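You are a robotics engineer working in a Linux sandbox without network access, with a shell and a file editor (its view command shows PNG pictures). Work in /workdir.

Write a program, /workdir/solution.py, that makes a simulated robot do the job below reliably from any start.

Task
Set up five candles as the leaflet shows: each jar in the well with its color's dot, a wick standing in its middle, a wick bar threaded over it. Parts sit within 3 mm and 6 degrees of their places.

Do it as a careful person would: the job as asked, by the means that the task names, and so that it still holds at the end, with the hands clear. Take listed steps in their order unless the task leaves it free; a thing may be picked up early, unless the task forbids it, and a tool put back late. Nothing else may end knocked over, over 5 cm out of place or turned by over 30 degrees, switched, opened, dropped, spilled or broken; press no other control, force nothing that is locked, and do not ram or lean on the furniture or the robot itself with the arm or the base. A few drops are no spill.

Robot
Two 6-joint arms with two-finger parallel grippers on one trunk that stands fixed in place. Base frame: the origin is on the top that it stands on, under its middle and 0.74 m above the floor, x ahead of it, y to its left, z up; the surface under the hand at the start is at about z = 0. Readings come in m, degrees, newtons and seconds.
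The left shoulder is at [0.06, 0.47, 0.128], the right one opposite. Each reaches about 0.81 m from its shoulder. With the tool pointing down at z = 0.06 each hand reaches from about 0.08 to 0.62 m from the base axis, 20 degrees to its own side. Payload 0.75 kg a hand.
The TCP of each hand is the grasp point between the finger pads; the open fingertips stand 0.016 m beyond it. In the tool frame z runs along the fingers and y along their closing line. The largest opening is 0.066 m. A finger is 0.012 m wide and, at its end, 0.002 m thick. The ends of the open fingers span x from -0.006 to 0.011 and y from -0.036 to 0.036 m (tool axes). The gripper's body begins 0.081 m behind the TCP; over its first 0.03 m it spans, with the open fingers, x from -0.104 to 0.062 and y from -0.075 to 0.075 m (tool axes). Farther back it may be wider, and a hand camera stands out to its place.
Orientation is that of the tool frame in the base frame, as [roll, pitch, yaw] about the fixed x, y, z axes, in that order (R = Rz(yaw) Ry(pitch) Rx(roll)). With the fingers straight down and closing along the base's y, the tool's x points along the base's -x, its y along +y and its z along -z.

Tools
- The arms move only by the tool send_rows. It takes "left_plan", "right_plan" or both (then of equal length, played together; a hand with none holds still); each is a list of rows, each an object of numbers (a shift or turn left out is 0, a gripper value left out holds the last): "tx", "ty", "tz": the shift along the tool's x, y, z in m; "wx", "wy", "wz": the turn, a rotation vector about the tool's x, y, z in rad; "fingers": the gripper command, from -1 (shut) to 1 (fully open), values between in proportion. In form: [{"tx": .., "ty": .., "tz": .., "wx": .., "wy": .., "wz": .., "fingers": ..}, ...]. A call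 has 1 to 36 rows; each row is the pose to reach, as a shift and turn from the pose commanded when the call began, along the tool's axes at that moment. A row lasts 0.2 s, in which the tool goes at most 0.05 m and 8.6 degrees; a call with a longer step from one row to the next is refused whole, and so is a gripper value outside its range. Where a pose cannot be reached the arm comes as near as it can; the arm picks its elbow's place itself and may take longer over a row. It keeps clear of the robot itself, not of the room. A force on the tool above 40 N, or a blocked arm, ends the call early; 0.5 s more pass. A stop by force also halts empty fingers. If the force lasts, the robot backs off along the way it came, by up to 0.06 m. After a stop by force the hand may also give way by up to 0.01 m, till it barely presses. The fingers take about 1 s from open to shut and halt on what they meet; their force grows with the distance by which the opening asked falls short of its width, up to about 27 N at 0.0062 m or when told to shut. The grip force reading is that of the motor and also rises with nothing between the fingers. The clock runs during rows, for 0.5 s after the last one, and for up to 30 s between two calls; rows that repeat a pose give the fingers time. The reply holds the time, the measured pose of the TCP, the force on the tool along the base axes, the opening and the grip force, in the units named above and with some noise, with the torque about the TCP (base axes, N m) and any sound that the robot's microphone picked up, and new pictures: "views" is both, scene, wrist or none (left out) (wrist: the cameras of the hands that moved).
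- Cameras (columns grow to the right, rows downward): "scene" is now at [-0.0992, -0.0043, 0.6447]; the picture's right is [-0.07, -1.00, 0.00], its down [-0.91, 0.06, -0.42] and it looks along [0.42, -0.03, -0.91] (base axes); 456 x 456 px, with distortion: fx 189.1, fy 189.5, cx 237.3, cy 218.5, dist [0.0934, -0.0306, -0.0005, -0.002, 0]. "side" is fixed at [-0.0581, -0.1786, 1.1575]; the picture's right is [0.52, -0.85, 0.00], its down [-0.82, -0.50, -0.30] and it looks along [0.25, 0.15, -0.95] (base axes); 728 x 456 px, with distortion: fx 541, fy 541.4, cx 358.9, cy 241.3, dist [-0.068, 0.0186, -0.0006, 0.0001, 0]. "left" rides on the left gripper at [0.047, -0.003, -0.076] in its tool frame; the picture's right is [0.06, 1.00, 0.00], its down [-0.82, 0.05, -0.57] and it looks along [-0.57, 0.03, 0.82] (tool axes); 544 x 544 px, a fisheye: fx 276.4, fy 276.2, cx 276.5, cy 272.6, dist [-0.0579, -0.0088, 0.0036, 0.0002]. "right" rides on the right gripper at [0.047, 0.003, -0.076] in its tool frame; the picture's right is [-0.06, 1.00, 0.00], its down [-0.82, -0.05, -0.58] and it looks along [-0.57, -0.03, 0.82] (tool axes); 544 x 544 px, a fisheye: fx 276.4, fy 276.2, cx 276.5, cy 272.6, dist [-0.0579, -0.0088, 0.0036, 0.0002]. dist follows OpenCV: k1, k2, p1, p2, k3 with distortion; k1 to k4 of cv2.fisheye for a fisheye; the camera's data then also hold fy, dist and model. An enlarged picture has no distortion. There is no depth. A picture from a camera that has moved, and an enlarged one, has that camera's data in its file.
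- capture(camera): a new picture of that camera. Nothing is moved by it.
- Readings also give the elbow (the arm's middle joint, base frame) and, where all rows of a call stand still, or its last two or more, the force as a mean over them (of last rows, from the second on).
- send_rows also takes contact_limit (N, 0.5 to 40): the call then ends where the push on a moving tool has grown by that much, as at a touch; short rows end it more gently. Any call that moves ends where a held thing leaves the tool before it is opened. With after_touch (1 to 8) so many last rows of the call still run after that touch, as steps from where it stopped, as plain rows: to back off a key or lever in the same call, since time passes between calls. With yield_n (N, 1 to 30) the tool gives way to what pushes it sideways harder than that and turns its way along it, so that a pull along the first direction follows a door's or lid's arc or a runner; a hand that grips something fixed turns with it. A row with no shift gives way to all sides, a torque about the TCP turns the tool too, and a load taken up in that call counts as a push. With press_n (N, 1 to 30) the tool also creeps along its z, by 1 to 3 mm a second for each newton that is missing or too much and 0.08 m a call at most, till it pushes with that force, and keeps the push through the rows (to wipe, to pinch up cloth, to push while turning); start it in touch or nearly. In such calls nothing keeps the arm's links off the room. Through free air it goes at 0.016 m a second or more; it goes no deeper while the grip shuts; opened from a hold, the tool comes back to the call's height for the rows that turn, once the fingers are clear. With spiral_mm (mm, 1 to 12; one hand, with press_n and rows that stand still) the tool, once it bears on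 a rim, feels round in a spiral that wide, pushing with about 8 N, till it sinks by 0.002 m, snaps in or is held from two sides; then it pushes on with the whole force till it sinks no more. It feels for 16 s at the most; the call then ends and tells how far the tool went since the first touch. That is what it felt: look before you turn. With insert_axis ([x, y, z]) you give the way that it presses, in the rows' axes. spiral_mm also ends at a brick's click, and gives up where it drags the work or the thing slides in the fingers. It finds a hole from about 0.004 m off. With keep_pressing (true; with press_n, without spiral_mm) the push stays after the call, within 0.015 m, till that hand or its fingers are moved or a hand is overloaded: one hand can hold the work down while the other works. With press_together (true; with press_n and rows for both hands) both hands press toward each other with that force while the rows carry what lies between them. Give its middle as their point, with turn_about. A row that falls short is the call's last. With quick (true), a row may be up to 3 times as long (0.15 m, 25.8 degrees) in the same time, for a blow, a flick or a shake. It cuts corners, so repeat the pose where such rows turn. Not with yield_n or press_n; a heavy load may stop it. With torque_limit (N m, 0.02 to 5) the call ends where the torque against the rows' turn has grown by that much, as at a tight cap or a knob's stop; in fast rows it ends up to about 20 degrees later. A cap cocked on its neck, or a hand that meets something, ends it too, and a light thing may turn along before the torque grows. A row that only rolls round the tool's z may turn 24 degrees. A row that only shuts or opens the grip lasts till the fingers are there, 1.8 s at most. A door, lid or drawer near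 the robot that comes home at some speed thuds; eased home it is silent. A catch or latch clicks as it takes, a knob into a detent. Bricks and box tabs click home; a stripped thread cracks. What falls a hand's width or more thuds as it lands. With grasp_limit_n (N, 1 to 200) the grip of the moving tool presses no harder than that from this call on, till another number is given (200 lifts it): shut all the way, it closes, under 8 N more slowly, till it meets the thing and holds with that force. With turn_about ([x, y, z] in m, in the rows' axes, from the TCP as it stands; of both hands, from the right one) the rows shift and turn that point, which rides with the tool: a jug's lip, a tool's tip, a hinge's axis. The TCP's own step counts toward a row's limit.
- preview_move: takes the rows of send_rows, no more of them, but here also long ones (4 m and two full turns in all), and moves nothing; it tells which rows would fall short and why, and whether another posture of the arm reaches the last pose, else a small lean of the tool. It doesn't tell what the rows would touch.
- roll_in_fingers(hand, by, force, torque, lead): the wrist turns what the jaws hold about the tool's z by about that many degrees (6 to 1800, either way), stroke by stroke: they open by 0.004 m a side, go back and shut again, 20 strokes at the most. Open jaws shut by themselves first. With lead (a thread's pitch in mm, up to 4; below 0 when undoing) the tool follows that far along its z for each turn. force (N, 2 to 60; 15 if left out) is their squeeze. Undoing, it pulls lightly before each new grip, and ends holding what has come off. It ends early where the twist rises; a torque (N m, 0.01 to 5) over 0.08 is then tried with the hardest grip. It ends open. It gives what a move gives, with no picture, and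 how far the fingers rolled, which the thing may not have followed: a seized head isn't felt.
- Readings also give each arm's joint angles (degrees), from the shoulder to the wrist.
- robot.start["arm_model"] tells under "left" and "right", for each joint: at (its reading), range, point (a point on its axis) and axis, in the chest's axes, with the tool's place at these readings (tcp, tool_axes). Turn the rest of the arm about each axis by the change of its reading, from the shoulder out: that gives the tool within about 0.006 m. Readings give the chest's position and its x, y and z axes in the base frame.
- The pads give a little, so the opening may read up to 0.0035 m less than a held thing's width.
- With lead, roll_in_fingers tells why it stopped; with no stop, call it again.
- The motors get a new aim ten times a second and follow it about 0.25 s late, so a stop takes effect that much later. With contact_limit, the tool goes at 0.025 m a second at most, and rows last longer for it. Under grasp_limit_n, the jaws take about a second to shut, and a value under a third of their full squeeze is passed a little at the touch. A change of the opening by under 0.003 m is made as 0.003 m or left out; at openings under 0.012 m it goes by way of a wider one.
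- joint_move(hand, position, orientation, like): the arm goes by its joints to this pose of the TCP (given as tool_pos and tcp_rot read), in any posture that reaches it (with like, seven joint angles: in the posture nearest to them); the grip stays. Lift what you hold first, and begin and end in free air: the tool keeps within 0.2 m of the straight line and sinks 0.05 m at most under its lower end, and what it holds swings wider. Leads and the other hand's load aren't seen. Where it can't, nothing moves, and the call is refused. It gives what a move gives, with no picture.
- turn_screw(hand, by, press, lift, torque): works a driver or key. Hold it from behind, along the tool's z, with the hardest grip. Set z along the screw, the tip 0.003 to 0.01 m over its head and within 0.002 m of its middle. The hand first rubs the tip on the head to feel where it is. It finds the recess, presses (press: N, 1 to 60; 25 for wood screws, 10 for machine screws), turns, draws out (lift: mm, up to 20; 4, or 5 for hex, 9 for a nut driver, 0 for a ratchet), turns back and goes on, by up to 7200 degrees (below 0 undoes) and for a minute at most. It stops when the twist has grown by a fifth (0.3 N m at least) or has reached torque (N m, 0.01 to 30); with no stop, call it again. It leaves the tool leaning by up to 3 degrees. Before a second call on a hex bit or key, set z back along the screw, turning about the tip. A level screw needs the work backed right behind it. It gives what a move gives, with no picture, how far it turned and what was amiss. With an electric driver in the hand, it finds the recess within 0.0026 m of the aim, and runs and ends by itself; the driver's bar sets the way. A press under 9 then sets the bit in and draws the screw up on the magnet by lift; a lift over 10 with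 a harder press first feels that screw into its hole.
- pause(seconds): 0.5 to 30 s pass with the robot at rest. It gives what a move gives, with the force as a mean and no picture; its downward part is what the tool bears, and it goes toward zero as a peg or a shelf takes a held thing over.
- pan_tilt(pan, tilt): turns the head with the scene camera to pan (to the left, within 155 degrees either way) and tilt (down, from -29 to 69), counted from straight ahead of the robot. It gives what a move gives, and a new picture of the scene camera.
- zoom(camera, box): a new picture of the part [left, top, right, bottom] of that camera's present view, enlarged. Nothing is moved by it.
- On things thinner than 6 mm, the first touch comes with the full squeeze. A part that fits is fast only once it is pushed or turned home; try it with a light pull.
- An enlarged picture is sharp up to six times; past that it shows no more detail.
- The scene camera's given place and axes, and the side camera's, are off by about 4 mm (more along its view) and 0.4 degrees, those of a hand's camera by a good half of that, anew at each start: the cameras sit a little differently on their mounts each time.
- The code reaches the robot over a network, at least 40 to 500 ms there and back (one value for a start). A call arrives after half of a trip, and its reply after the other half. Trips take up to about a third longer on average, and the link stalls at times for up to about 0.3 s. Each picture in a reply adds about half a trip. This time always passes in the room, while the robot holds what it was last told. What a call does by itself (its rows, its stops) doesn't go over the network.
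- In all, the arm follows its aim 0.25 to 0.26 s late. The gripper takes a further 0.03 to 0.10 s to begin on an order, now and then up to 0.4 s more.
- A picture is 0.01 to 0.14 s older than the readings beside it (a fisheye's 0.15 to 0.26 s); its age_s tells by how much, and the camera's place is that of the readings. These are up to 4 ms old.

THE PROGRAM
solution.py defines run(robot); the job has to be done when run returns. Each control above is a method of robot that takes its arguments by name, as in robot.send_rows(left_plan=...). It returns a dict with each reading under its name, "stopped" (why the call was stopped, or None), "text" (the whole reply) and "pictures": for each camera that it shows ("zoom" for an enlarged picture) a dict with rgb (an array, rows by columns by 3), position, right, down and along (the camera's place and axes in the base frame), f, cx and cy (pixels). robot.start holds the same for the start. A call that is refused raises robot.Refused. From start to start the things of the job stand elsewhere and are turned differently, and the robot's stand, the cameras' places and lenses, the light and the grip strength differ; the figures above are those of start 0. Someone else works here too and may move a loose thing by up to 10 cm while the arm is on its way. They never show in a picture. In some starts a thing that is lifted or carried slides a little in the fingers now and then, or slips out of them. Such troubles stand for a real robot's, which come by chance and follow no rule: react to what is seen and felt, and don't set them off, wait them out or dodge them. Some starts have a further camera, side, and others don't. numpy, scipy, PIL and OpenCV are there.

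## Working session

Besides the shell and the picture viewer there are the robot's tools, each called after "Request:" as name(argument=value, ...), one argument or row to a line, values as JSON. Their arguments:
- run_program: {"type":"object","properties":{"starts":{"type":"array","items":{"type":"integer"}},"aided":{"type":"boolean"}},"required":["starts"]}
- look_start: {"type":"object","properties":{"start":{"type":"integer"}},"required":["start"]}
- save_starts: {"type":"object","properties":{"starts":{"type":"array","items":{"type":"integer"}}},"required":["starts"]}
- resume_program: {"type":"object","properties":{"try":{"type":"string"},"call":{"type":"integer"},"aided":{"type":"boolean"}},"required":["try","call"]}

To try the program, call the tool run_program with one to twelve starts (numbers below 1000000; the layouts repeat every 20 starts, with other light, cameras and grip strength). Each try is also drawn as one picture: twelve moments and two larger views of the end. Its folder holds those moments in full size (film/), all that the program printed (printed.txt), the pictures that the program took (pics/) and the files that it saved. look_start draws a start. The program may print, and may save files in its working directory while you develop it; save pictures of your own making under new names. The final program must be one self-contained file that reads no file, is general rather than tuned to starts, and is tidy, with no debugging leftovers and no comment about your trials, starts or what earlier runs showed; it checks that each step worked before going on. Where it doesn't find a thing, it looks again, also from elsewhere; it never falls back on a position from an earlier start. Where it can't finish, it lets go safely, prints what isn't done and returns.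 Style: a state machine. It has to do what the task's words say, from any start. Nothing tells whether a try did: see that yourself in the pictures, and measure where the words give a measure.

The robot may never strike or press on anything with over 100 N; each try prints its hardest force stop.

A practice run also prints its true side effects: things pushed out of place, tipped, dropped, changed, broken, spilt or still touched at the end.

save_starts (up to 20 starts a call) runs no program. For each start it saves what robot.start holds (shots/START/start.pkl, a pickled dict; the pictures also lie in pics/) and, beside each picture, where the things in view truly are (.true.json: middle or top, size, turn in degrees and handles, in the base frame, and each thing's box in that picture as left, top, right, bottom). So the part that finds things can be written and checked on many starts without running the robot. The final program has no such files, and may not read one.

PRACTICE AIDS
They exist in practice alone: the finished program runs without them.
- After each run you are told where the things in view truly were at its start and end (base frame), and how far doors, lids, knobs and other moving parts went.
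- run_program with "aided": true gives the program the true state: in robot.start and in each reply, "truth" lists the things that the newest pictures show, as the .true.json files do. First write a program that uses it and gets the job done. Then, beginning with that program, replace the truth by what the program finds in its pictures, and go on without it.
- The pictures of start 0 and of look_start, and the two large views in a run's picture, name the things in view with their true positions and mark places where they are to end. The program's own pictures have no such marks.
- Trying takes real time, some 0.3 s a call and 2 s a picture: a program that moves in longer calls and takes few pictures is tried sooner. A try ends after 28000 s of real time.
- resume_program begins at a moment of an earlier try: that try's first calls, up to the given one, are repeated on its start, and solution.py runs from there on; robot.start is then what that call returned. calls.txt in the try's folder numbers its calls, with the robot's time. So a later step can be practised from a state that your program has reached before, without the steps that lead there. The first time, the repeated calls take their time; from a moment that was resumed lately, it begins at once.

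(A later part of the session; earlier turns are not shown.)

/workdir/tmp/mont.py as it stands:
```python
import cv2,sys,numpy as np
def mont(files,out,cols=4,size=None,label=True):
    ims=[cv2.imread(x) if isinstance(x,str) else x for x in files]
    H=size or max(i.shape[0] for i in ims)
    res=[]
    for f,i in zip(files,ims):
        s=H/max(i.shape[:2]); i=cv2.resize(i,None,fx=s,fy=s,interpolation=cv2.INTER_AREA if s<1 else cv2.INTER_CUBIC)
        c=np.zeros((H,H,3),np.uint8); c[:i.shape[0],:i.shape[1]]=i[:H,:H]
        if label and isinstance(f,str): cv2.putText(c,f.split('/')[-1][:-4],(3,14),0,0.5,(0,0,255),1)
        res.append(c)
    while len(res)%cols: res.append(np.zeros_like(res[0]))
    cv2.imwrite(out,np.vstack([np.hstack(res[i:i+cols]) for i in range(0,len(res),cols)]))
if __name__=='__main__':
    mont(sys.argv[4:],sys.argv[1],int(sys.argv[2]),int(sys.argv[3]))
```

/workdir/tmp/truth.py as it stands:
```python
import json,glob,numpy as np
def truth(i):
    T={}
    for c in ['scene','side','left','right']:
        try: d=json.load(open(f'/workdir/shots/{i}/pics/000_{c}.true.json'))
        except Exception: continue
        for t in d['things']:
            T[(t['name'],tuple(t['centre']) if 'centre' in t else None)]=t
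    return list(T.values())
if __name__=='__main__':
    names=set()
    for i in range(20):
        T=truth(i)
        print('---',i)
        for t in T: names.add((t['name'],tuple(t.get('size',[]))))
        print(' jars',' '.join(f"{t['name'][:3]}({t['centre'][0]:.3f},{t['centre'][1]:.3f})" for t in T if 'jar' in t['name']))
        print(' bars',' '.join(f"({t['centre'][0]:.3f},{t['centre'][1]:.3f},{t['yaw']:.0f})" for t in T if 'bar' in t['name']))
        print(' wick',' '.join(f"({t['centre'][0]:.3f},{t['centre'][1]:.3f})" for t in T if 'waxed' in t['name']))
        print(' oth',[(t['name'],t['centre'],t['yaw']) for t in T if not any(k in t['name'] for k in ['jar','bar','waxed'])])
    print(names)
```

```bash
cd /workdir && cat dev/p6_*.py dev/p7_*.py
```

```text
# ---------------------------------------------------------------- the things on the table

PAD = np.array([0.002, 0, 0.008])


class Thing:
    """Something at the pose T that fills upright boxes: half length, half width, rounding and height of each."""

    def __init__(self, T, boxes=None):
        self.T = T
        if boxes:
            self.boxes = boxes

    @property
    def place(self):
        return self.T[:3, 3]


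class Part(Thing):
    """A thing to be set in or on the jar of a well."""

    turns = range(0, 360, 15)
    tilts = (0, 10, 20, 30)

    def grip(self, tilt):
        """The tool's pose in the part's frame."""
        return tool_pose(self.grip_height * UP, 0, tilt) @ pose(-PAD)

    def body(self, T):
        return apply(T, np.vstack([self.points, self.points * (1, 1, 0) + self.boxes[0][3] * UP]))

    def in_hand(self, view, guess):
        """A fit of the part between the pads, where it can slide and swing, and its pose."""
        origin = self.grip_height * UP
        outline, guess = seen_from(origin, self.outline), guess @ pose(origin)
        fit = Fit([view], guess, outline, self.play, (3, 2, 2))
        slides = grid(np.arange(-0.004, 0.0041, 0.001) * self.play[0] / 0.003, [0], np.arange(-0.012, 0.0061, 0.0005),
                      [0], np.arange(-0.12, 0.121, 0.015), [0])
        other = locate(view, guess, outline, self.play, slides, 6)
        fit = other if other.quality > fit.quality + 0.03 else fit
        return fit, fit.T @ pose(-origin)

    def refit(self, view, guess, reach=0.004):
        """A fit of the upright part near the pose guessed."""
        return locate(view, guess, self.outline, self.spread, shifts(reach, 0.0007), 3, reaches=(4, 3, 2, 2))


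class Jar(Part):
    outline = staticmethod(jar_outline)
    boxes = [(0, 0, JAR_R, JAR_H)]
    points = np.vstack([ring(z * UP, r, 16)[0] for z, r in ((0, JAR_R / 2), (0, JAR_R), (JAR_H / 2, JAR_R), (JAR_H, JAR_R))])
    spread = [0.01, 0.01, 0.002, 0.01, 0.01, 1e-4]
    play = [0.003, 0.001, 0.003, 0.01, 0.04, 1e-4]
    width, opening, grip_height, clear = 2 * JAR_R, FULL_OPENING, 0.044, 0.04
    seat, entry, good = WELL_FLOOR, SLATE_TOP + 0.02, 0.5

    def __init__(self, T, colour):
        self.T, self.colour, self.name = T, colour, colour + ' jar'

    def find(self, view, area):
        return find_jars(view, self.colour, area, self.place[2])

    def in_hand(self, view, guess):
        return super().in_hand(view.tinted(), guess)


class Wick(Part):
    name = 'wick'
    outline = staticmethod(wick_outline)
    boxes = [(0, 0, TAB_R, TAB_H), (0, 0, 0.005, WICK_H)]
    points = np.vstack([ring((0, 0, 0), TAB_R, 8)[0], np.linspace(0, WICK_H, 7)[:, None] * UP])
    spread = [0.01, 0.01, 0.001, 0.02, 0.02, 1e-4]
    play = [0.0004, 0.001, 0.003, 0.02, 0.05, 1e-4]
    width, opening, grip_height, clear = 2 * WICK_R, 0.024, WICK_H - 0.014, 0.032
    seat, entry, good = WELL_FLOOR + JAR_FLOOR, WELL_FLOOR + JAR_H + 0.015, 0.7

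    def find(self, view, area):
        return [find_wick(view, self.T)]


class Bar(Part):
    name = 'bar'
    outline = staticmethod(bar_outline)
    boxes = [(BAR_L, BAR_W, 0, BAR_H)]
    points = grid(np.linspace(-BAR_L, BAR_L, 9), [-BAR_W, BAR_W], [0])
    spread = [0.01, 0.01, 0.002, 0.01, 0.01, 0.1]
    turns, tilts = (0, 180), (0, 10, 20, 28, 35)
    play = [0.003, 0.001, 0.002, 0.03, 0.05, 0.03]
    width, opening, grip_height, clear = 2 * BAR_W, 0.036, 0.0125, 0.025
    seat, entry, good = WELL_FLOOR + JAR_H - BAR_FOOT, WELL_FLOOR + JAR_FLOOR + WICK_H + 0.012, 0.75

    def find(self, view, area):
        return find_bars(view, area)


SLATE_BOXES = [((SLATE_FAR - SLATE_NEAR) / 2, SLATE_HALF, 0, SLATE_TOP)]
HOLDER_BOXES = [(HOLDER_L, HOLDER_W, 0, HOLDER_H)]
LEAFLET_BOXES = [(LEAFLET_W * (1 - k / 12), LEAFLET_L, 0.004, LEAFLET_H * (k + 1) / 12) for k in range(12)]
POLE_BOXES = [(0, 0, 0.055, 0.03), (0, 0, 0.04, 1)]
ARM_BASE_BOXES = [(0, 0, 0.115, 0.03), (0, 0, 0.075, 0.16)]


# ---------------------------------------------------------------- planning

class Planner:
    """Finds grips and routes that keep clear of some things."""

    def __init__(self, things):
        self.boxes = np.array([(*thing.place[:2], *unit(thing.T[:2, 0]), *box[:3], thing.place[2] + box[3])
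                               for thing in things for box in thing.boxes], np.float32).T

    def gap(self, points):
        """The least distance from the points to any of the things."""
        x, y, cos, sin, length, width, rounding, top = self.boxes
        px, py, pz = points.T.astype(np.float32)[:, :, None]
        along, across = np.abs((px - x) * cos + (py - y) * sin), np.abs((py - y) * cos - (px - x) * sin)
        aside = np.hypot(np.maximum(along - length, 0), np.maximum(across - width, 0)) - rounding
        return float(np.hypot(np.maximum(aside, 0), np.maximum(pz - top, 0)).min())

    def room(self, arm, T, points):
        """The gap left by the forearm and by points that go with the tool at T."""
        wrist = apply(T, (0, 0, -0.2))
        reach = np.array([0, 0.06, 0.12]) * (arm.stretch(T) > 0.45)
        forearm = wrist + reach[:, None] * unit(arm.shoulder - wrist)
        return min(self.gap(apply(T, points)), self.gap(forearm) - 0.035)

    def holds(self, arm, part, T, rise, grip):
        """The cost and the tool's pose for each way in which the hand can have the part at T and rise from there."""
        points, found = hand_points(part.opening), []
        for angle in part.turns:
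            tool = T @ pose(R=about('z', angle)) @ grip
            twisted = abs(wrap(heading(-tool[:3, 0]) - heading(tool[:3, 3] - arm.shoulder)))
            stretch = max(arm.stretch(tool), arm.stretch(raised(tool, rise)))
            if stretch > 0.588 or twisted > (165 if len(part.turns) == 2 else 100):
                continue
            room = self.room(arm, tool, points)
            if room > 0.004 and apply(tool, points[points[:, 2] < -0.05])[:, 2].min() > 0.022:
                found.append(((twisted / 100) ** 2 + (max(stretch - 0.53, 0) / 0.04) ** 2
                              + (max(0.022 - room, 0) / 0.008) ** 2, tool))
        for cost, tool in sorted(found, key=lambda item: item[0]):
            if arm.solve(tool) is not None and arm.solve(raised(tool, rise)) is not None:
                yield cost, tool

    def hold(self, arm, part, T, rise, grip):
        return next(self.holds(arm, part, T, rise, grip), (np.inf, None))

    def route(self, arm, goal, points):
        """Poses that lead to the goal, low and short and clear of things."""
        start = arm.tool
        a, b = start[:3, 3], goal[:3, 3]
        first, last = heading(a - arm.shoulder), heading(b - arm.shoulder)
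        vias = [None] + [arm.shoulder + about('z', first + t * (last - first)) @ (radius, 0, 0)
                         for t in (0.2, 0.5, 0.8) for radius in (0.2, 0.26, 0.33, 0.4, 0.47)]
        lowest = min(a[2], b[2])
        options = [(3 * z + (apart(a, b) if via is None else 0.03 + apart(a, via) + apart(via, b)), z, via)
                   for z in np.arange(lowest, max(a[2], b[2], 0.26) + 0.02, 0.02) for via in vias]
        ends = [(T[:3, 3], self.room(arm, T, points)) for T in (start, goal)]

        def spare(T):
            wanted = min([0.022] + [room + 0.4 * apart(T[:3, 3], end) for end, room in ends]) - 0.003
            return self.room(arm, T, points) - wanted

        best = (-0.012, None)
        for _, z, via in sorted(options, key=lambda item: item[0]):
            poses = [arm.drawn_in(raised(T, max(z - T[2, 3], 0))) for T in (start, goal)] + [goal]
            if via is not None:
                t = (heading(via - arm.shoulder) - first) / (last - first + 1e-9)
                near = start if t < 0.4 else goal
                R = about('z', heading(via - arm.shoulder) - heading(near[:3, 3] - arm.shoulder)) @ near[:3, :3]
                poses.insert(1, arm.drawn_in(pose((*via[:2], max(z, a[2] + t * (b[2] - a[2]))), R)))
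            if min(map(spare, poses)) <= best[0]:
                continue
            try:
                least = min(spare(arm.true(q)) for q in arm.path(poses, 0.02))
            except Blocked:
                continue
            if least > 0:
                return poses
            best = max(best, (least, poses), key=lambda item: item[0])
        if best[1] is None:
            raise Blocked('no free way')
        return best[1]


# ---------------------------------------------------------------- the job

class Lost(Exception):
    """A part is not where it was thought to be."""


class Job:
    """A state machine: each state is a method that returns the next one."""

    def __init__(self, robot):
        self.robot = robot
        self.arms = [Arm(robot, side) for side in ('left', 'right')]
        self.slate, self.colours, self.holder, self.leaflets, self.tiles = None, None, None, [], []
        self.loose, self.placed = [], {}
        self.arm = self.part = self.held = self.well = self.spot = self.grasp = None
        self.setbacks = 0

    def run(self):
        state = self.prepare
        while state:
            self.robot.note('state', state.__name__, self.part and self.part.name, self.arm and self.arm.side, self.well)
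            try:
                state = state()
            except (Blocked, Lost, self.robot.Refused) as trouble:
                print(f'{state.__name__}: {trouble}')
                self.setbacks += 1
                state = self.recover if self.setbacks < 8 else None

    # -- what is known

    def planner(self, without=None, entering=True):
        fixed = [Thing(pose(), POLE_BOXES)] + [Thing(pose(arm.shoulder * (1, 1, 0)), ARM_BASE_BOXES) for arm in self.arms]
        if self.slate is not None:
            fixed.append(Thing(self.slate @ pose(((SLATE_NEAR + SLATE_FAR) / 2, 0, 0)), SLATE_BOXES))
        things = fixed + self.leaflets + [self.holder] + self.loose + list(self.placed.values())
        below = self.placed.get((Jar, self.well)) if isinstance(without, Bar) and entering else None
        return Planner([thing for thing in things if thing not in (None, without, below)])

    def slate_gap(self, T):
        return Planner([Thing(self.slate @ pose(((SLATE_NEAR + SLATE_FAR) / 2, 0, 0)), SLATE_BOXES)]).gap(T[None, :3, 3] * (1, 1, 0))

    def seat(self, kind, well, slate=None):
        return (self.slate if slate is None else slate) @ pose((0, well_place(well)[1], kind.seat))

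    def zoom(self, wide, centre, half):
        corners = wide.pixels(np.asarray(centre) + grid([-half, half], [-half, half], [0]))
        size = wide.usable.shape[0] - 1
        reach = min(np.ptp(corners, axis=0).max(), size) / 2
        middle = np.clip((corners.min(0) + corners.max(0)) / 2, reach, size - reach)
        box = [int(v) for v in (*(middle - reach), *(middle + reach))]
        return View(self.robot.zoom(camera='scene', box=box)['pictures']['zoom'])

    def look(self, arm):
        """A view from the hand. Where it shows the slate well, the arm is placed in the world by that."""
        arm.drift = np.eye(4)
        view = arm.look()
        parts = [part.body(arm.tool @ self.held if part is self.part and self.held is not None else part.T)
                 for part in self.loose + list(self.placed.values()) if not isinstance(part, Wick)]
        bare = arm.past_hand(view).without(parts, 4)
        if len(arm.sightings) < 3:
            limit = 4 if arm.sightings else 8
            angles = np.radians(np.arange(-limit, limit + 0.1, 0.6))
            turns = grid(angles, angles, np.radians(np.arange(-limit, limit + 1, 2))) @ view.T[:3, :3].T @ self.slate[:3, :3]
            eye = apply(inv(self.slate), view.T[:3, 3])
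            fit = locate(bare, self.slate, slate_outline, [0.02] * 3 + [0.1] * 3, np.c_[np.cross(eye, turns), turns], 2, 3, (10, 8, 5, 3, 2, 2))
        else:
            fit = Fit([bare], self.slate, slate_outline, [0.002] * 3 + [0.006] * 3, (8, 5, 3, 2, 2))
        self.robot.note('slate', arm.side, fit.quality, fit.matched.sum(), twist_of(inv(self.slate) @ fit.T))
        if fit.quality > 0.45 and fit.matched.sum() > 50:
            arm.drift = self.slate @ inv(arm.learn(view, fit, self.slate))
            view.T = arm.tool @ arm.mount()
        self.robot.note('view', view.T, arm.mount(), arm.opening, arm.drift)
        return view

    def travel(self, arm, goal, opening=None):
        arm.drift, points = np.eye(4), hand_points(max(arm.opening, opening or 0))
        if self.held is not None and arm is self.arm:
            points = np.vstack([points, apply(self.held, self.part.points)])
        planner = self.planner(self.part if self.held is not None else None, False)
        arm.move(*planner.route(arm, goal, points), opening=opening)

    def park(self, arm):
        goal = tool_pose((0.21, 0.5 * arm.sign, 0.28))
        if np.linalg.norm(way(arm.tool, goal)[:3]) > 0.03:
            self.travel(arm, goal)

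    # -- states

    def prepare(self):
        for arm in self.arms:
            goal = tool_pose((0.21, 0.5 * arm.sign, 0.28))
            arm.move(arm.drawn_in(raised(arm.tool, max(0.28 - arm.tool[2, 3], 0))), goal, opening=FULL_OPENING)
            arm.jump(goal)
        return self.survey

    def survey(self):
        for arm in self.arms:
            self.park(arm)
        wide = View(self.robot.pan_tilt(pan=-10, tilt=60)['pictures']['scene'])
        self.tiles = [self.zoom(wide, (0.29, y, 0), 0.27) for y in (0.2, -0.1, -0.42)]
        fit = find_slate(self.tiles[1])[0]
        if self.slate is None:
            self.slate = pose(fit.T[:3, 3] * (1, 1, 0), about('z', heading(fit.T[:3, 0])))
        for view in self.tiles:
            view.T = self.slate @ inv(fit.T) @ view.T
        dots = self.tiles[1].pixels(apply(self.slate, [well_place(well) + (DOT_X, 0, 0) for well in range(5)]))
        self.colours = self.colours or [COLOURS[k] for k in np.argmax([sample(self.tiles[1].paint(c), dots) for c in COLOURS], 0)]
        self.loose = []
        for well, colour in enumerate(self.colours):
            if (Jar, well) not in self.placed:
                fit = max((fit for view in self.tiles for fit in find_jars(view, colour)), key=lambda fit: fit.quality * fit.seen.mean())
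                self.loose.append(Jar(on_table(fit.T), colour))
        bars = []
        for fit in sorted((fit for view in self.tiles for fit in find_bars(view)), key=lambda fit: -fit.matched.sum() / len(fit.seen)):
            if fit.quality > 0.8 and all(apart(fit.T[:3, 3], bar.place) > 0.03 for bar in bars) and self.slate_gap(fit.T) > 0:
                bars.append(Bar(on_table(fit.T)))
        self.loose += bars
        fit, view = max(((fit, view) for view in self.tiles for fit in find_holder(view)), key=lambda item: item[0].matched.sum())
        self.holder = Thing(on_table(fit.T), HOLDER_BOXES)
        slots = [self.holder.T @ pose((k * HOLDER_PITCH, 0, HOLDER_FLOOR)) for k in range(-2, 3)]
        self.loose += [Wick(T) for T in slots if whiteness(view, T) > 0.5]
        self.leaflets = self.leaflets or [Thing(T, LEAFLET_BOXES) for T in find_leaflets(self.tiles[2])]
        self.robot.note('survey', self.slate, self.colours, [(p.name, p.T) for p in self.loose], self.holder.T, [t.T for t in self.leaflets])
        return self.calibrate

    def calibrate(self):
        for arm in self.arms[::-1]:
            if not arm.sightings:
                self.clear_for(arm)
                self.travel(arm, tool_pose((0.22, 0.25 * arm.sign, 0.2), -50 * arm.sign))
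                arm.find_mount()
                along = np.clip(apply(inv(self.slate), arm.shoulder)[1], -0.12, 0.12)
                for swing, tilt, height, shift in ((0, 15, 0.29, 0), (-45, 0, 0.25, 0), (45, 10, 0.25, 0.08), (0, 25, 0.23, 0.2)):
                    centre = apply(self.slate, (0, along + shift * (arm.sign < 0), 0))
                    yaw = heading(centre - arm.shoulder) + swing
                    eye = centre + about('z', yaw) @ (-height * np.tan(np.radians(tilt + 8)), 0, height)
                    self.travel(arm, arm.drawn_in(tool_pose(eye, yaw, tilt) @ pose(-arm.nominal_mount[:3, 3])))
                    self.look(arm)
        return self.choose

    def clear_for(self, arm):
        for other in self.arms:
            if other is not arm:
                self.park(other)

    def direct(self, planner, part, start, goal, rise, arms=None):
        """The cheapest way to take the part from one pose to another in one grip: cost, arm and the tool's first pose."""
        best = (np.inf, None, None)
        for arm in arms or self.arms:
            for tilt in part.tilts:
                cost = (tilt / 20) ** 2 * (2 if isinstance(part, Bar) and rise > 0.03 else 1)
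                if cost < best[0]:
                    first, tool = planner.hold(arm, part, start, 0.02, part.grip(tilt))
                    if cost + first < best[0]:
                        cost += first + planner.hold(arm, part, goal, rise, part.grip(tilt))[0]
                        best = min(best, (cost, arm, tool), key=lambda item: item[0])
        return best

    def spots(self, planner, part):
        """Poses on the bare table, between the arms, where the part may be put down for a moment."""
        found = []
        bare = [Overhead(view, 0, 0.01).take(view.paint('table')) for view in self.tiles]
        points, bare = Overhead(self.tiles[0], 0, 0.01).points, np.max(bare, 0) > 0.5
        for place in grid(np.arange(0.12, 0.46, 0.02), np.arange(-0.2, 0.21, 0.02), [0]):
            room = planner.gap(place[None]) - max(part.boxes[0][0], part.boxes[0][2])
            if room > 0.015:
                reach = max(apart(place, arm.shoulder) for arm in self.arms)
                found.append((reach - 2 * min(room, 0.04), place))
        chosen = []
        for _, place in sorted(found, key=lambda item: item[0]):
            if len(chosen) < 8 and all(apart(place, other) > 0.05 for other in chosen):
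                chosen.append(place)
        yaws = [0] if len(part.turns) > 2 else None
        return [pose(place, about('z', yaw)) for place in chosen
                for yaw in yaws or [heading(place - arm.shoulder) for arm in self.arms]]

    def choose(self):
        self.part = self.held = self.spot = None
        todo = [(kind, well) for kind in STAGES for well in range(5) if (kind, well) not in self.placed]
        if not todo:
            return self.finish
        kind, self.well = todo[0]
        parts = [part for part in self.loose if isinstance(part, kind) and (kind is not Jar or part.colour == self.colours[self.well])]
        if not parts:
            raise Lost('no part')
        goal, rise = self.seat(kind, self.well), kind.entry - kind.seat
        plans = [(*self.direct(self.planner(part), part, part.T, goal, rise), part, None) for part in parts]
        if min(plan[0] for plan in plans) > 6:
            for part in parts:
                planner = self.planner(part)
                for spot in self.spots(planner, part):
                    second = self.direct(planner, part, spot, goal, rise)[0]
                    if second + 3 < min(plan[0] for plan in plans):
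                        first, arm, tool = self.direct(planner, part, part.T, spot, 0.02)
                        plans.append((0.5 * first + second + 3, arm, tool, part, spot))
        cost, arm, tool, part, spot = min(plans, key=lambda plan: plan[0])
        if arm is None:
            raise Lost('no way')
        self.arm, self.part, self.spot, self.grasp = arm, part, spot, inv(part.T) @ tool
        self.robot.note('plan', part.name, arm.side, cost, tool, spot)
        return self.approach

    def approach(self):
        arm, part = self.arm, self.part
        self.clear_for(arm)
        self.travel(arm, arm.drawn_in(part.T @ self.grasp @ pose((0, 0, -part.clear - 0.035))), part.opening)
        fits = [fit for fit in part.find(arm.past_hand(self.look(arm)), around(part.place, 0.14)) if fit.quality > part.good]
        self.robot.note('find', [(fit.quality, fit.T) for fit in fits], part.T)
        if not fits:
            raise Lost(f'{part.name} not found')
        found = min(fits, key=lambda fit: apart(fit.T[:3, 3], part.place)).T
        moved = apart(found[:3, 3], part.place)
        if moved > 0.01:
            part.T = on_table(found)
            return self.choose
        part.T = self.like(found, part.T)
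        return self.take

    def like(self, T, old):
        """The pose T stood upright and turned, as its symmetry allows, to resemble the old one."""
        angle = heading(old[:3, 0]) if len(self.part.turns) > 2 else heading(old[:3, 0]) + wrap(heading(T[:3, 0]) - heading(old[:3, 0]), 180)
        return pose(T[:3, 3], about('z', angle))

    def take(self):
        arm, part = self.arm, self.part
        back = pose((0, 0, -part.clear))
        arm.move(part.T @ self.grasp @ back, speed=0.08)
        fit = part.refit(arm.past_hand(self.look(arm)), part.T)
        self.robot.note('near', fit.quality, fit.T, part.T)
        if fit.quality < part.good:
            raise Lost(f'{part.name} not found')
        part.T = self.like(fit.T, part.T)
        arm.settle(part.T @ self.grasp @ back, within=0.002, height=0.008, tries=2)
        arm.learn_lag(*arm.move(part.T @ self.grasp, speed=0.04))
        arm.settle(part.T @ self.grasp, within=0.001, height=0.0015, tries=5)
        arm.grip(0)
        self.robot.note('gripped', arm.opening, arm.tool)
        if not -0.0036 < arm.opening - part.width < 0.002:
            raise Lost(f'{part.name} not gripped')
        facing = pose(part.place, about('z', heading(arm.tool[:3, 1]) - 90))
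        self.held = inv(arm.tool) @ facing
        self.held[1, 3] = 0
        arm.move(raised(arm.tool, 0.02), speed=0.05)
        self.see_held()
        return self.carry

    def see_held(self):
        """Measures how the part lies in the hand."""
        arm, part = self.arm, self.part
        view = self.look(arm)
        guess = arm.tool @ self.held
        fit, T = part.in_hand(view, guess)
        self.robot.note('held', fit.quality, T, guess, arm.opening)
        if fit.quality < 0.45 or arm.opening < part.width - 0.0036:
            raise Lost(f'{part.name} not in the hand')
        self.held = inv(arm.tool) @ T
        return view

    def carry(self):
        arm, part = self.arm, self.part
        goal, rise = (self.seat(part, self.well), part.entry - part.seat) if self.spot is None else (self.spot, 0.02)
        tool = self.planner(part).hold(arm, part, goal, rise, inv(self.held))[1]
        if tool is None:
            raise Blocked('no way')
        self.target = tool @ self.held
        self.travel(arm, raised(tool, rise))
        return self.put_down if self.spot is not None else {Jar: self.insert_jar, Wick: self.insert_wick, Bar: self.thread_bar}[type(part)]

    def put_down(self):
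        arm = self.arm
        self.see_held()
        arm.move(raised(self.target, 0.004) @ inv(self.held), speed=0.04)
        arm.move(raised(self.target, -0.002) @ inv(self.held), speed=0.015)
        self.let_go()
        return self.choose

    def let_go(self):
        arm, part = self.arm, self.part
        part.T, self.held = upright(arm.tool @ self.held), None
        arm.grip(part.opening)
        arm.move(arm.drawn_in(arm.tool @ pose((0, 0, -part.clear - 0.01))), speed=0.06)

    def align(self, goal, above, within, point=np.eye(4)):
        """Brings a point of the held part above a goal, from where it will sink right onto that."""
        arm = self.arm
        for _ in range(4):
            arm.settle(goal, self.held @ point, above, within)
            self.see_held()
            miss = arm.miss(goal, self.held @ point, above)
            self.robot.note('align', miss)
            if np.hypot(*miss[:2]) < 1.3 * within and abs(miss[2]) < 0.0025:
                break

    def height(self):
        """How far the held part is above its seat."""
        return (self.arm.tool @ self.held)[2, 3] - self.target[2, 3]

    def insert_jar(self):
        arm, depth = self.arm, SLATE_TOP - WELL_FLOOR
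        self.see_held()
        for _ in range(4):
            self.align(raised(self.target, depth - 0.001), 0.0045, 0.0007)
            arm.sink(self.height() - depth + 0.004, self.held[:3, 3])
            self.robot.note('down', 0, way(self.target, arm.tool @ self.held), arm.aim - arm.q)
            arm.move(raised(self.target, -0.003) @ inv(self.held), speed=0.015, contact_limit=14)
            self.robot.note('down', 1, way(self.target, arm.tool @ self.held), arm.aim - arm.q)
            self.see_held()
            if self.height() < 0.003:
                break
            arm.move(raised(self.target, depth + 0.012) @ inv(self.held), speed=0.04)
        self.let_go()
        return self.check

    def insert_wick(self):
        arm = self.arm
        self.see_held()
        self.target[:2, 3] = self.placed[Jar, self.well].place[:2]
        arm.move(raised(self.target, 0.02) @ inv(self.held), speed=0.05)
        self.see_held()
        self.align(self.target, 0.004, 0.0007)
        arm.sink(self.height() + 0.001, self.held[:3, 3])
        self.robot.note('down', 0, way(self.target, arm.tool @ self.held), arm.aim - arm.q)
        self.see_held()
        self.let_go()
        return self.check

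    def thread_bar(self):
        arm, wick = self.arm, self.placed[Wick, self.well]
        under = pose(BAR_FOOT * UP)
        rise = Bar.entry - Bar.seat
        arm.move(raised(self.target, rise) @ pose((0.03, 0.022, 0)) @ inv(self.held), speed=0.06)
        view = self.see_held()
        fit = find_wick(arm.past_hand(view).without([self.part.body(arm.tool @ self.held)]), wick.T, 0.003)
        tip = apply(fit.T, WICK_H * UP)
        self.robot.note('tip', fit.quality, tip - apply(wick.T, WICK_H * UP), fit.T)
        goal = pose(tip - 0.001 * UP, self.target[:3, :3])
        arm.move(raised(goal, 0.014) @ inv(self.held @ under), speed=0.05)
        for _ in range(4):
            self.align(goal, 0.0045, 0.0007, under)
            arm.sink((arm.tool @ self.held @ under)[2, 3] - goal[2, 3] + 0.006, (self.held @ under)[:3, 3])
            self.robot.note('down', 0, way(goal, arm.tool @ self.held @ under), arm.aim - arm.q)
            self.see_held()
            if (arm.tool @ self.held @ under)[2, 3] < goal[2, 3] - 0.002:
                break
        self.target[:2, 3] = self.placed[Jar, self.well].place[:2]
        arm.move(raised(self.target, 0.01) @ inv(self.held), speed=0.02)
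        arm.settle(raised(self.target, BAR_FOOT), self.held, 0.003, 0.001, tries=4)
        arm.move(raised(self.target, -0.002) @ inv(self.held), speed=0.015)
        self.robot.note('down', 1, way(self.target, arm.tool @ self.held), arm.aim - arm.q)
        self.see_held()
        self.let_go()
        return self.check

    def check(self):
        arm, part = self.arm, self.part
        view = arm.past_hand(self.look(arm))
        goal = self.seat(part, self.well)
        fit = Fit([view.tinted() if isinstance(part, Jar) else view], goal, part.outline,
                  [0.003, 0.003, 0.002, 0.03, 0.03, part.spread[5]], (8, 6, 4, 3, 2, 2))
        self.robot.note('check', fit.quality, way(goal, fit.T))
        part.T = pose((*fit.T[:2, 3], goal[2, 3]), goal[:3, :3])
        self.loose.remove(part)
        self.placed[type(part), self.well] = part
        return self.choose

    def recover(self):
        if self.held is not None and self.arm.opening > max(self.part.width - 0.005, 0.001):
            self.arm.move(self.arm.drawn_in(raised(self.arm.tool, 0.015)), speed=0.04)
            self.see_held()
            return self.carry
        if self.arm:
            self.look(self.arm)
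            self.held = None
            self.arm.grip(self.part.opening if self.part else FULL_OPENING)
            self.arm.move(self.arm.drawn_in(raised(self.arm.tool, 0.04)), speed=0.06)
        return self.survey

    def finish(self):
        for arm in self.arms:
            self.park(arm)


def on_table(T):
    return pose(T[:3, 3] * (1, 1, 0), about('z', heading(T[:3, 0])))


STAGES = (Jar, Wick, Bar)


def run(robot):
    Job(robot).run()
```

View /workdir/start0/pics/000_scene.png

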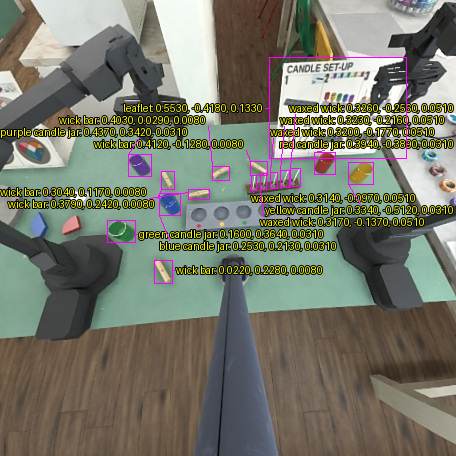

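```bash
cd /workdir/tmp && cat dv.py show.py tr.py a3.py plan.py; ls ../runs | tail -30; ls ../shots | head -30
```

```text
import sys,json,glob,pickle,time
src=''.join(open(f).read() for f in sorted(glob.glob('/workdir/dev/p[1-9]_*.py')))
exec(compile(src,'prog','exec'))
from mont import mont
from truth import truth
np.set_printoptions(precision=2,suppress=True,linewidth=200)
def load(f):
    f=f[:-4] if f.endswith('.png') else f
    p=json.load(open(f+'.json')); p['rgb']=cv2.imread(f+'.png')[:,:,::-1].copy(); return p
def bgr(v): return np.clip(v.rgb[:,:,::-1],0,255).astype(np.uint8).copy()
def draw(v,T,outline,im=None,k=1,col=None):
    if im is None: im=cv2.resize(bgr(v),None,fx=k,fy=k,interpolation=cv2.INTER_CUBIC)
    uv,n,_=linearise(v,T,outline); off,w,seen=nearest_edges(v,uv,n,2)
    for p,o,ww,s in zip(uv,off,w,seen):
        if np.abs(p).max()<3000: cv2.circle(im,tuple(int(((a+.5)*k-.5)*8) for a in p),7,col or ((255,0,255) if not s else (0,255,255) if ww>0 and abs(o)<1 else (0,0,255)),-1,shift=3)
    return im
def crop(im,v,P,half,k=1):
    c=(v.pixels(P)*k).astype(int); im=cv2.copyMakeBorder(im,half,half,half,half,0); c=np.clip(c,0,im.shape[0]-2*half)
    return im[c[1]:c[1]+2*half,c[0]:c[0]+2*half]
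def read_log(run):
    run=sorted(glob.glob(f'/workdir/runs/{run}*'),key=len)[0]
    log=pickle.load(open(run+'/log.pkl','rb')); files=[f for f in sorted(glob.glob(run+'/pics/*.png'),key=lambda f:int(f.split('/')[-1].split('_')[0])) if '/000_' not in f]
    for n,k,r in log[1:]:
        if isinstance(r,dict):
            for c,p in r['pictures'].items():
                f=files.pop(0) if files else None; p['file']=f
                assert f is None or f.endswith(c+'.png'),(f,c)
    return log
def pic(p): return p if 'rgb' in p else {**p,'rgb':cv2.imread(p['file'])[:,:,::-1].copy()}
class Start:
    def __init__(s,log): s.start=log[0][2]
    def capture(s,camera): return s.start
from dv import *
def fm(a,k=1,d=1): return '['+' '.join(f'{x*k:.{d}f}' for x in np.ravel(a))+']'
def tw(x): return fm(x[:3],1000)+fm(np.degrees(x[3:]))
def ps(T): return fm(T[:3,3],1000)+f' lean{lean(T):.1f} yaw{heading(T[:3,0]):.0f}'
def lines(run):
    log=read_log(run); out=[]; c=0; f=''
    for i,(n,k,r) in enumerate(log[1:],1):
        if n!='note':
            c+=1
            if isinstance(r,dict):
                for p in r['pictures'].values(): f=(p['file'] or '').split('/')[-1][:3]
                if r.get('stopped'): out.append((c,'STOP',r['stopped']))
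            else: out.append((c,'REFUSED',r))
            continue
        t=r[0]
        if t=='state': s=str(r[1:])
        elif t=='settle': s=f'{r[1]} {tw(r[2])}'
        elif t=='slate': s=f'p{f} q{r[2]:.2f} n{r[3]} {tw(r[4])}'
        elif t in('near','held'): s=f'p{f} q{r[1]:.2f} {tw(way(r[3],r[2]))} lean{lean(r[2]):.1f}'+(f' open{r[4]*1000:.1f}' if len(r)>4 else '')
        elif t=='find': s=f'p{f} '+' '.join(f'q{q:.2f} {tw(way(r[2],T))}' for q,T in r[1])
        elif t=='align': s=tw(r[1])
        elif t=='down': s=f'{r[1]*1000:.1f} {tw(r[2])} lag{fm(np.degrees(r[3]),1,2)}'
        elif t=='check': s=f'p{f} q{r[1]:.2f} {tw(r[2])}'
        elif t=='plan': s=f'{r[1]} {r[2]} cost{r[3]:.1f} tilt{180-lean(r[4]):.0f} at{fm(r[4][:3,3],1000,0)} spot{None if r[5] is None else fm(r[5][:2,3],1000,0)}'
        elif t=='gripped': s=f'{r[1]*1000:.1f}'
        elif t in('view','survey'): continue
        else: s=f'p{f} '+' '.join(ps(x) if getattr(x,'shape',0)==(4,4) else tw(x) if getattr(x,'shape',0)==(6,) else fm(x,1000) if isinstance(x,np.ndarray) else f'{x:.4g}' if isinstance(x,(float,np.floating)) else str(x) for x in r[1:])
        out.append((c,t,s))
    return out
if __name__=='__main__':
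    a=sys.argv; lo,hi=(int(a[2]),int(a[3])) if len(a)>3 else (0,1e9); only=a[4].split(',') if len(a)>4 else None
    for c,t,s in lines(a[1]):
        if lo<=c<=hi and (only is None or t in only or t.isupper()): print(c,t,s)
from show import *
run,lo,hi,name=sys.argv[1],int(sys.argv[2]),int(sys.argv[3]),sys.argv[4]
log=read_log(run); c=0; last=None
for n,k,r in log[1:]:
    if n=='note':
        if lo<=c<=hi and r[0]=='state': print(c,r[1:])
        continue
    c+=1
    if lo<=c<=hi and isinstance(r,dict):
        s='left' if 'left_plan' in k else 'right'
        if n=='send_rows' and len(sys.argv)>5: print('  ',c,len(k[s+'_plan']),r['t'],r[s+'_tool_pos'],r[s+'_force'],r[s+'_opening'],(r['stopped'] or '')[:70])
        if r['pictures']:
            x=[(t['centre'],t.get('tilt'),t.get('yaw')) for t in r.get('truth') or [] if name in t['name']]
            if x!=last: print('     ',c,[p['file'][-14:] for p in r['pictures'].values()],x)
            last=x
from show import *
def held_views(run,kinds=('held',)):
    log=read_log(run); c=0; out=[]; tr=None
    for n,k,r in log[1:]:
        if n=='note':
            if r[0]=='state': name=r[2]; side=r[3]; st=r[1]
            if r[0]=='view': VT,mount,op=r[1:4]
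            if r[0] in kinds: out.append(dict(call=c,name=name,side=side,state=st,p=p,VT=VT,mount=mount,opening=op,note=r,truth=tr))
            continue
        c+=1
        if isinstance(r,dict) and r['pictures']: p=list(r['pictures'].values())[0]; tr=r.get('truth')
    return out
def mkview(h):
    v=View(pic(h['p'])); v.T=h['VT']; return v
if __name__=='__main__':
    ims=[]
    for h in held_views(sys.argv[1]):
        if h['call'] in map(int,sys.argv[2:]):
            v=mkview(h); o={'wick':wick_outline,'bar':bar_outline}.get(h['name'],jar_outline)
            im=draw(v.tinted() if o is jar_outline else v,h['note'][2],o,im=cv2.resize(bgr(v),None,fx=2,fy=2,interpolation=cv2.INTER_CUBIC),k=2)
            ims.append(im[150:790,230:870])
    mont(ims,'a.png',2,640)
"""Offline dry run of the planner on the true layouts."""
from dv import *
import types
class Fake:
    class Refused(Exception): pass
    def __init__(s,i): s.start=pickle.load(open(f'/workdir/shots/{i}/start.pkl','rb'))
    def note(s,*a): pass
def setup(i):
    j=Job(Fake(i)); T=truth(i)
    sc=View(j.robot.start['pictures']['scene']); j.tiles=[sc]
    f=find_slate(sc)[0]; j.slate=on_table(f.T); j.colours=list(COLOURS)
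    ws=sorted([t['centre'] for t in T if 'waxed' in t['name']],key=lambda c:c[1])
    for t in T:
        c=np.array(t['centre'])*(1,1,0)
        if 'jar' in t['name']: j.loose.append(Jar(pose(c),t['name'].split()[0]))
        if 'bar' in t['name']: j.loose.append(Bar(pose(c,about('z',t['yaw']))))
        if 'waxed' in t['name']: j.loose.append(Wick(pose(c+(0,0,.006))))
    j.holder=Thing(pose(np.mean(ws,0)*(1,1,0),about('z',heading(np.subtract(ws[-1],ws[0])))),HOLDER_BOXES)
    L=[t for t in T if 'leafl' in t['name']]
    j.leaflets=[Thing(pose(np.array(L[0]['centre'])*(1,1,0),about('z',L[0]['yaw']+90)),LEAFLET_BOXES)] if L else [Thing(x,LEAFLET_BOXES) for x in find_leaflets(sc) if x[1,3]<-.3]
    for a in j.arms:
        a.q=a.aim=a.solve(tool_pose((.21,.5*a.sign,.28)))
        def send(aims,fingers=None,a=a,**k):
            a.q=a.aim=aims[-1]; a.rows=getattr(a,'rows',0)+len(aims); a.top=max(a.true(q)[2,3] for q in aims)
            if fingers is not None: a.opening=(fingers+1)*.033
        a.send=send; a.lag=lambda q:np.zeros((2,6))
    return j
if __name__=='__main__':
  STAGES=(Jar,Wick,Bar); import dv; dv.STAGES=STAGES
  for i in map(int,sys.argv[1:]):
    j=setup(i); out=[]; t0=time.time()
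    try:
      for n in range(30):
        st=j.choose()
        if st.__name__=='finish': break
        a,p=j.arm,j.part; j.clear_for(a); G=p.T@j.grasp
        j.travel(a,a.drawn_in(G@pose((0,0,-p.clear-.035))),p.opening); a.move(G@pose((0,0,-p.clear)),G); j.held=inv(a.tool)@p.T; a.move(raised(a.tool,.02))
        j.carry(); top=a.top; a.move(j.target@inv(j.held)); p.T=j.target; j.held=None; a.move(a.drawn_in(a.tool@pose((0,0,-p.clear-.01))))
        out.append(f"{p.name[0]}{a.side[0].upper()}{180-lean(G):.0f}{'*' if j.spot is not None else ''}/{top*100:.0f}")
        if j.spot is None: j.loose.remove(p); j.placed[type(p),j.well]=p
    except (Blocked,Lost) as e:
        import traceback; out.append('FAIL '+str(e)+' '+str([f.name for f in traceback.extract_tb(e.__traceback__)][1:]))
    print(i,len(j.leaflets),' '.join(out),f'{time.time()-t0:.0f}s',flush=True)
011_start0
012_start3
013_start0
013_start10
013_start13
013_start17
013_start19
013_start2
013_start4
013_start7
014_start0
014_start4
014_start7
015_start4
016_start4
017_start4
018_start10
019_start10
020_start0
020_start4
021_start0
022_start0
023_start21
023_start22
023_start24
023_start25
023_start26
023_start27
023_start28
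023_start29
0
1
10
11
12
13
14
15
16
17
18
19
2
3
4
5
6
7
8
9
```

```bash
cd /workdir/tmp && ls ../runs/023_start25/pics | sed -n '1,200p' | tr '\n' ' '; python3 - <<'E'
from dv import *
ims=[cv2.imread(f'/workdir/runs/023_start25/pics/{n}.png') for n in ('251_right','259_zoom','263_right')]
mont(ims,'a.png',3,520)
E
ls ../runs/022_start0 ../runs/022_start0/film; python3 tr.py 023_start25 195 270 jar | cut -c1-330 | tail -30
```

```text
000_left.json 000_left.png 000_right.json 000_right.png 000_scene.json 000_scene.png 000_side.json 000_side.png 001_left.json 001_left.png 002_right.json 002_right.png 008_scene.json 008_scene.png 009_zoom.json 009_zoom.png 010_zoom.json 010_zoom.png 011_zoom.json 011_zoom.png 014_right.json 014_right.png 016_right.json 016_right.png 019_right.json 019_right.png 022_right.json 022_right.png 024_right.json 024_right.png 030_left.json 030_left.png 032_left.json 032_left.png 035_left.json 035_left.png 039_left.json 039_left.png 042_left.json 042_left.png 048_right.json 048_right.png 050_right.json 050_right.png 060_right.json 060_right.png 064_right.json 064_right.png 074_right.json 074_right.png 078_right.json 078_right.png 082_right.json 082_right.png 086_right.json 086_right.png 088_right.json 088_right.png 096_right.json 096_right.png 100_right.json 100_right.png 104_right.json 104_right.png 108_right.json 108_right.png 111_right.json 111_right.png 117_left.json 117_left.png 120_left.json 120_left.png 125_left.json 125_left.png 129_left.json 129_left.png 139_left.json 139_left.png 150_left.json 150_left.png 155_left.json 155_left.png 157_left.json 157_left.png 161_left.json 161_left.png 164_left.json 164_left.png 172_right.json 172_right.png 174_right.json 174_right.png 186_right.json 186_right.png 189_right.json 189_right.png 199_right.json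 199_right.png 202_right.json 202_right.png 205_right.json 205_right.png 210_left.json 210_left.png 212_left.json 212_left.png 223_left.json 223_left.png 225_left.json 225_left.png 237_right.json 237_right.png 239_right.json 239_right.png 248_right.json 248_right.png 251_right.json 251_right.png 257_scene.json 257_scene.png 258_zoom.json 258_zoom.png 259_zoom.json 259_zoom.png 260_zoom.json 260_zoom.png 263_right.json 263_right.png 264_right.json 264_right.png 270_scene.json 270_scene.png 271_zoom.json 271_zoom.png 272_zoom.json 272_zoom.png 273_zoom.json 273_zoom.png 276_right.json 276_right.png 278_right.json 278_right.png 280_right.json 280_right.png 291_right.json 291_right.png 297_scene.json 297_scene.png 298_zoom.json 298_zoom.png 299_zoom.json 299_zoom.png 300_zoom.json 300_zoom.png 303_right.json 303_right.png 304_right.json 304_right.png 309_scene.json 309_scene.png 310_zoom.json 310_zoom.png 311_zoom.json 311_zoom.png 312_zoom.json 312_zoom.png 315_right.json 315_right.png 316_right.json 316_right.png 321_scene.json 321_scene.png 322_zoom.json 322_zoom.png 323_zoom.json 323_zoom.png 324_zoom.json 324_zoom.png 327_right.json 327_right.png 328_right.json 328_right.png 333_scene.json 333_scene.png 334_zoom.json 334_zoom.png 335_zoom.json 335_zoom.png 336_zoom.json 336_zoom.png 339_right.json 339_right.png 340_right.json 340_right.png 345_scene.json 345_scene.png 346_zoom.json 346_zoom.png 347_zoom.json 347_zoom.png ../runs/022_start0:
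calls.txt
film
film.png
log.pkl
pics
printed.txt
solution.py

../runs/022_start0/film:
00_506s.png
01_542s.png
02_574s.png
03_640s.png
04_675s.png
05_748s.png
06_788s.png
07_877s.png
08_923s.png
09_1025s.png
10_1081s.png
11_1149s.png
195 ('choose', 'purple jar', 'left', 4)
195 ('approach', 'purple jar', 'right', 4)
      201 ['/237_right.png'] [([0.211, 0.014, 0.04], 0, -167.0), ([0.21, -0.067, 0.04], 0, 85.0), ([0.21, -0.15, 0.04], 0, 134.0), ([0.209, -0.231, 0.04], 0, -93.0), ([0.301, 0.059, 0.031], 0, 80.0)]
201 ('take', 'purple jar', 'right', 4)
      212 ['/248_right.png'] [([0.211, 0.014, 0.04], 0, -167.0), ([0.21, -0.067, 0.04], 0, 85.0), ([0.21, -0.15, 0.04], 0, 134.0), ([0.209, -0.231, 0.04], 0, -93.0), ([0.299, 0.06, 0.047], 0, 81.0)]
212 ('carry', 'purple jar', 'right', 4)
213 ('recover', 'purple jar', 'right', 4)
      214 ['/251_right.png'] [([0.211, 0.014, 0.04], 0, -167.0), ([0.21, -0.067, 0.04], 0, 85.0), ([0.21, -0.15, 0.04], 0, 134.0), ([0.209, -0.231, 0.04], 0, -93.0), ([0.323, -0.015, 0.028], 90, -137.0)]
216 ('survey', 'purple jar', 'right', 4)
      220 ['/257_scene.png'] [([0.211, 0.014, 0.04], 0, -167.0), ([0.21, -0.067, 0.04], 0, 85.0), ([0.21, -0.15, 0.04], 0, 134.0), ([0.209, -0.231, 0.04], 0, -93.0), ([0.317, -0.021, 0.028], 91, -136.0)]
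223 ('calibrate', 'purple jar', 'right', 4)
223 ('choose', 'purple jar', 'right', 4)
223 ('approach', 'purple jar', 'right', 4)
226 ('recover', 'purple jar', 'right', 4)
229 ('survey', 'purple jar', 'right', 4)
235 ('calibrate', 'purple jar', 'right', 4)
235 ('choose', 'purple jar', 'right', 4)
235 ('approach', 'purple jar', 'right', 4)
238 ('choose', 'purple jar', 'right', 4)
238 ('approach', 'purple jar', 'right', 4)
240 ('take', 'purple jar', 'right', 4)
251 ('recover', 'purple jar', 'right', 4)
      252 ['/291_right.png'] [([0.211, 0.014, 0.04], 0, -167.0), ([0.21, -0.067, 0.04], 0, 85.0), ([0.21, -0.15, 0.04], 0, 134.0), ([0.209, -0.231, 0.04], 0, -93.0), ([0.325, -0.019, 0.028], 90, -139.0)]
254 ('survey', 'purple jar', 'right', 4)
      257 ['/297_scene.png'] [([0.211, 0.014, 0.04], 0, -167.0), ([0.21, -0.067, 0.04], 0, 85.0), ([0.21, -0.15, 0.04], 0, 134.0), ([0.209, -0.231, 0.04], 0, -93.0), ([0.32, -0.023, 0.028], 90, -139.0)]
260 ('calibrate', 'purple jar', 'right', 4)
260 ('choose', 'purple jar', 'right', 4)
260 ('approach', 'purple jar', 'right', 4)
263 ('recover', 'purple jar', 'right', 4)
266 ('survey', 'purple jar', 'right', 4)
```

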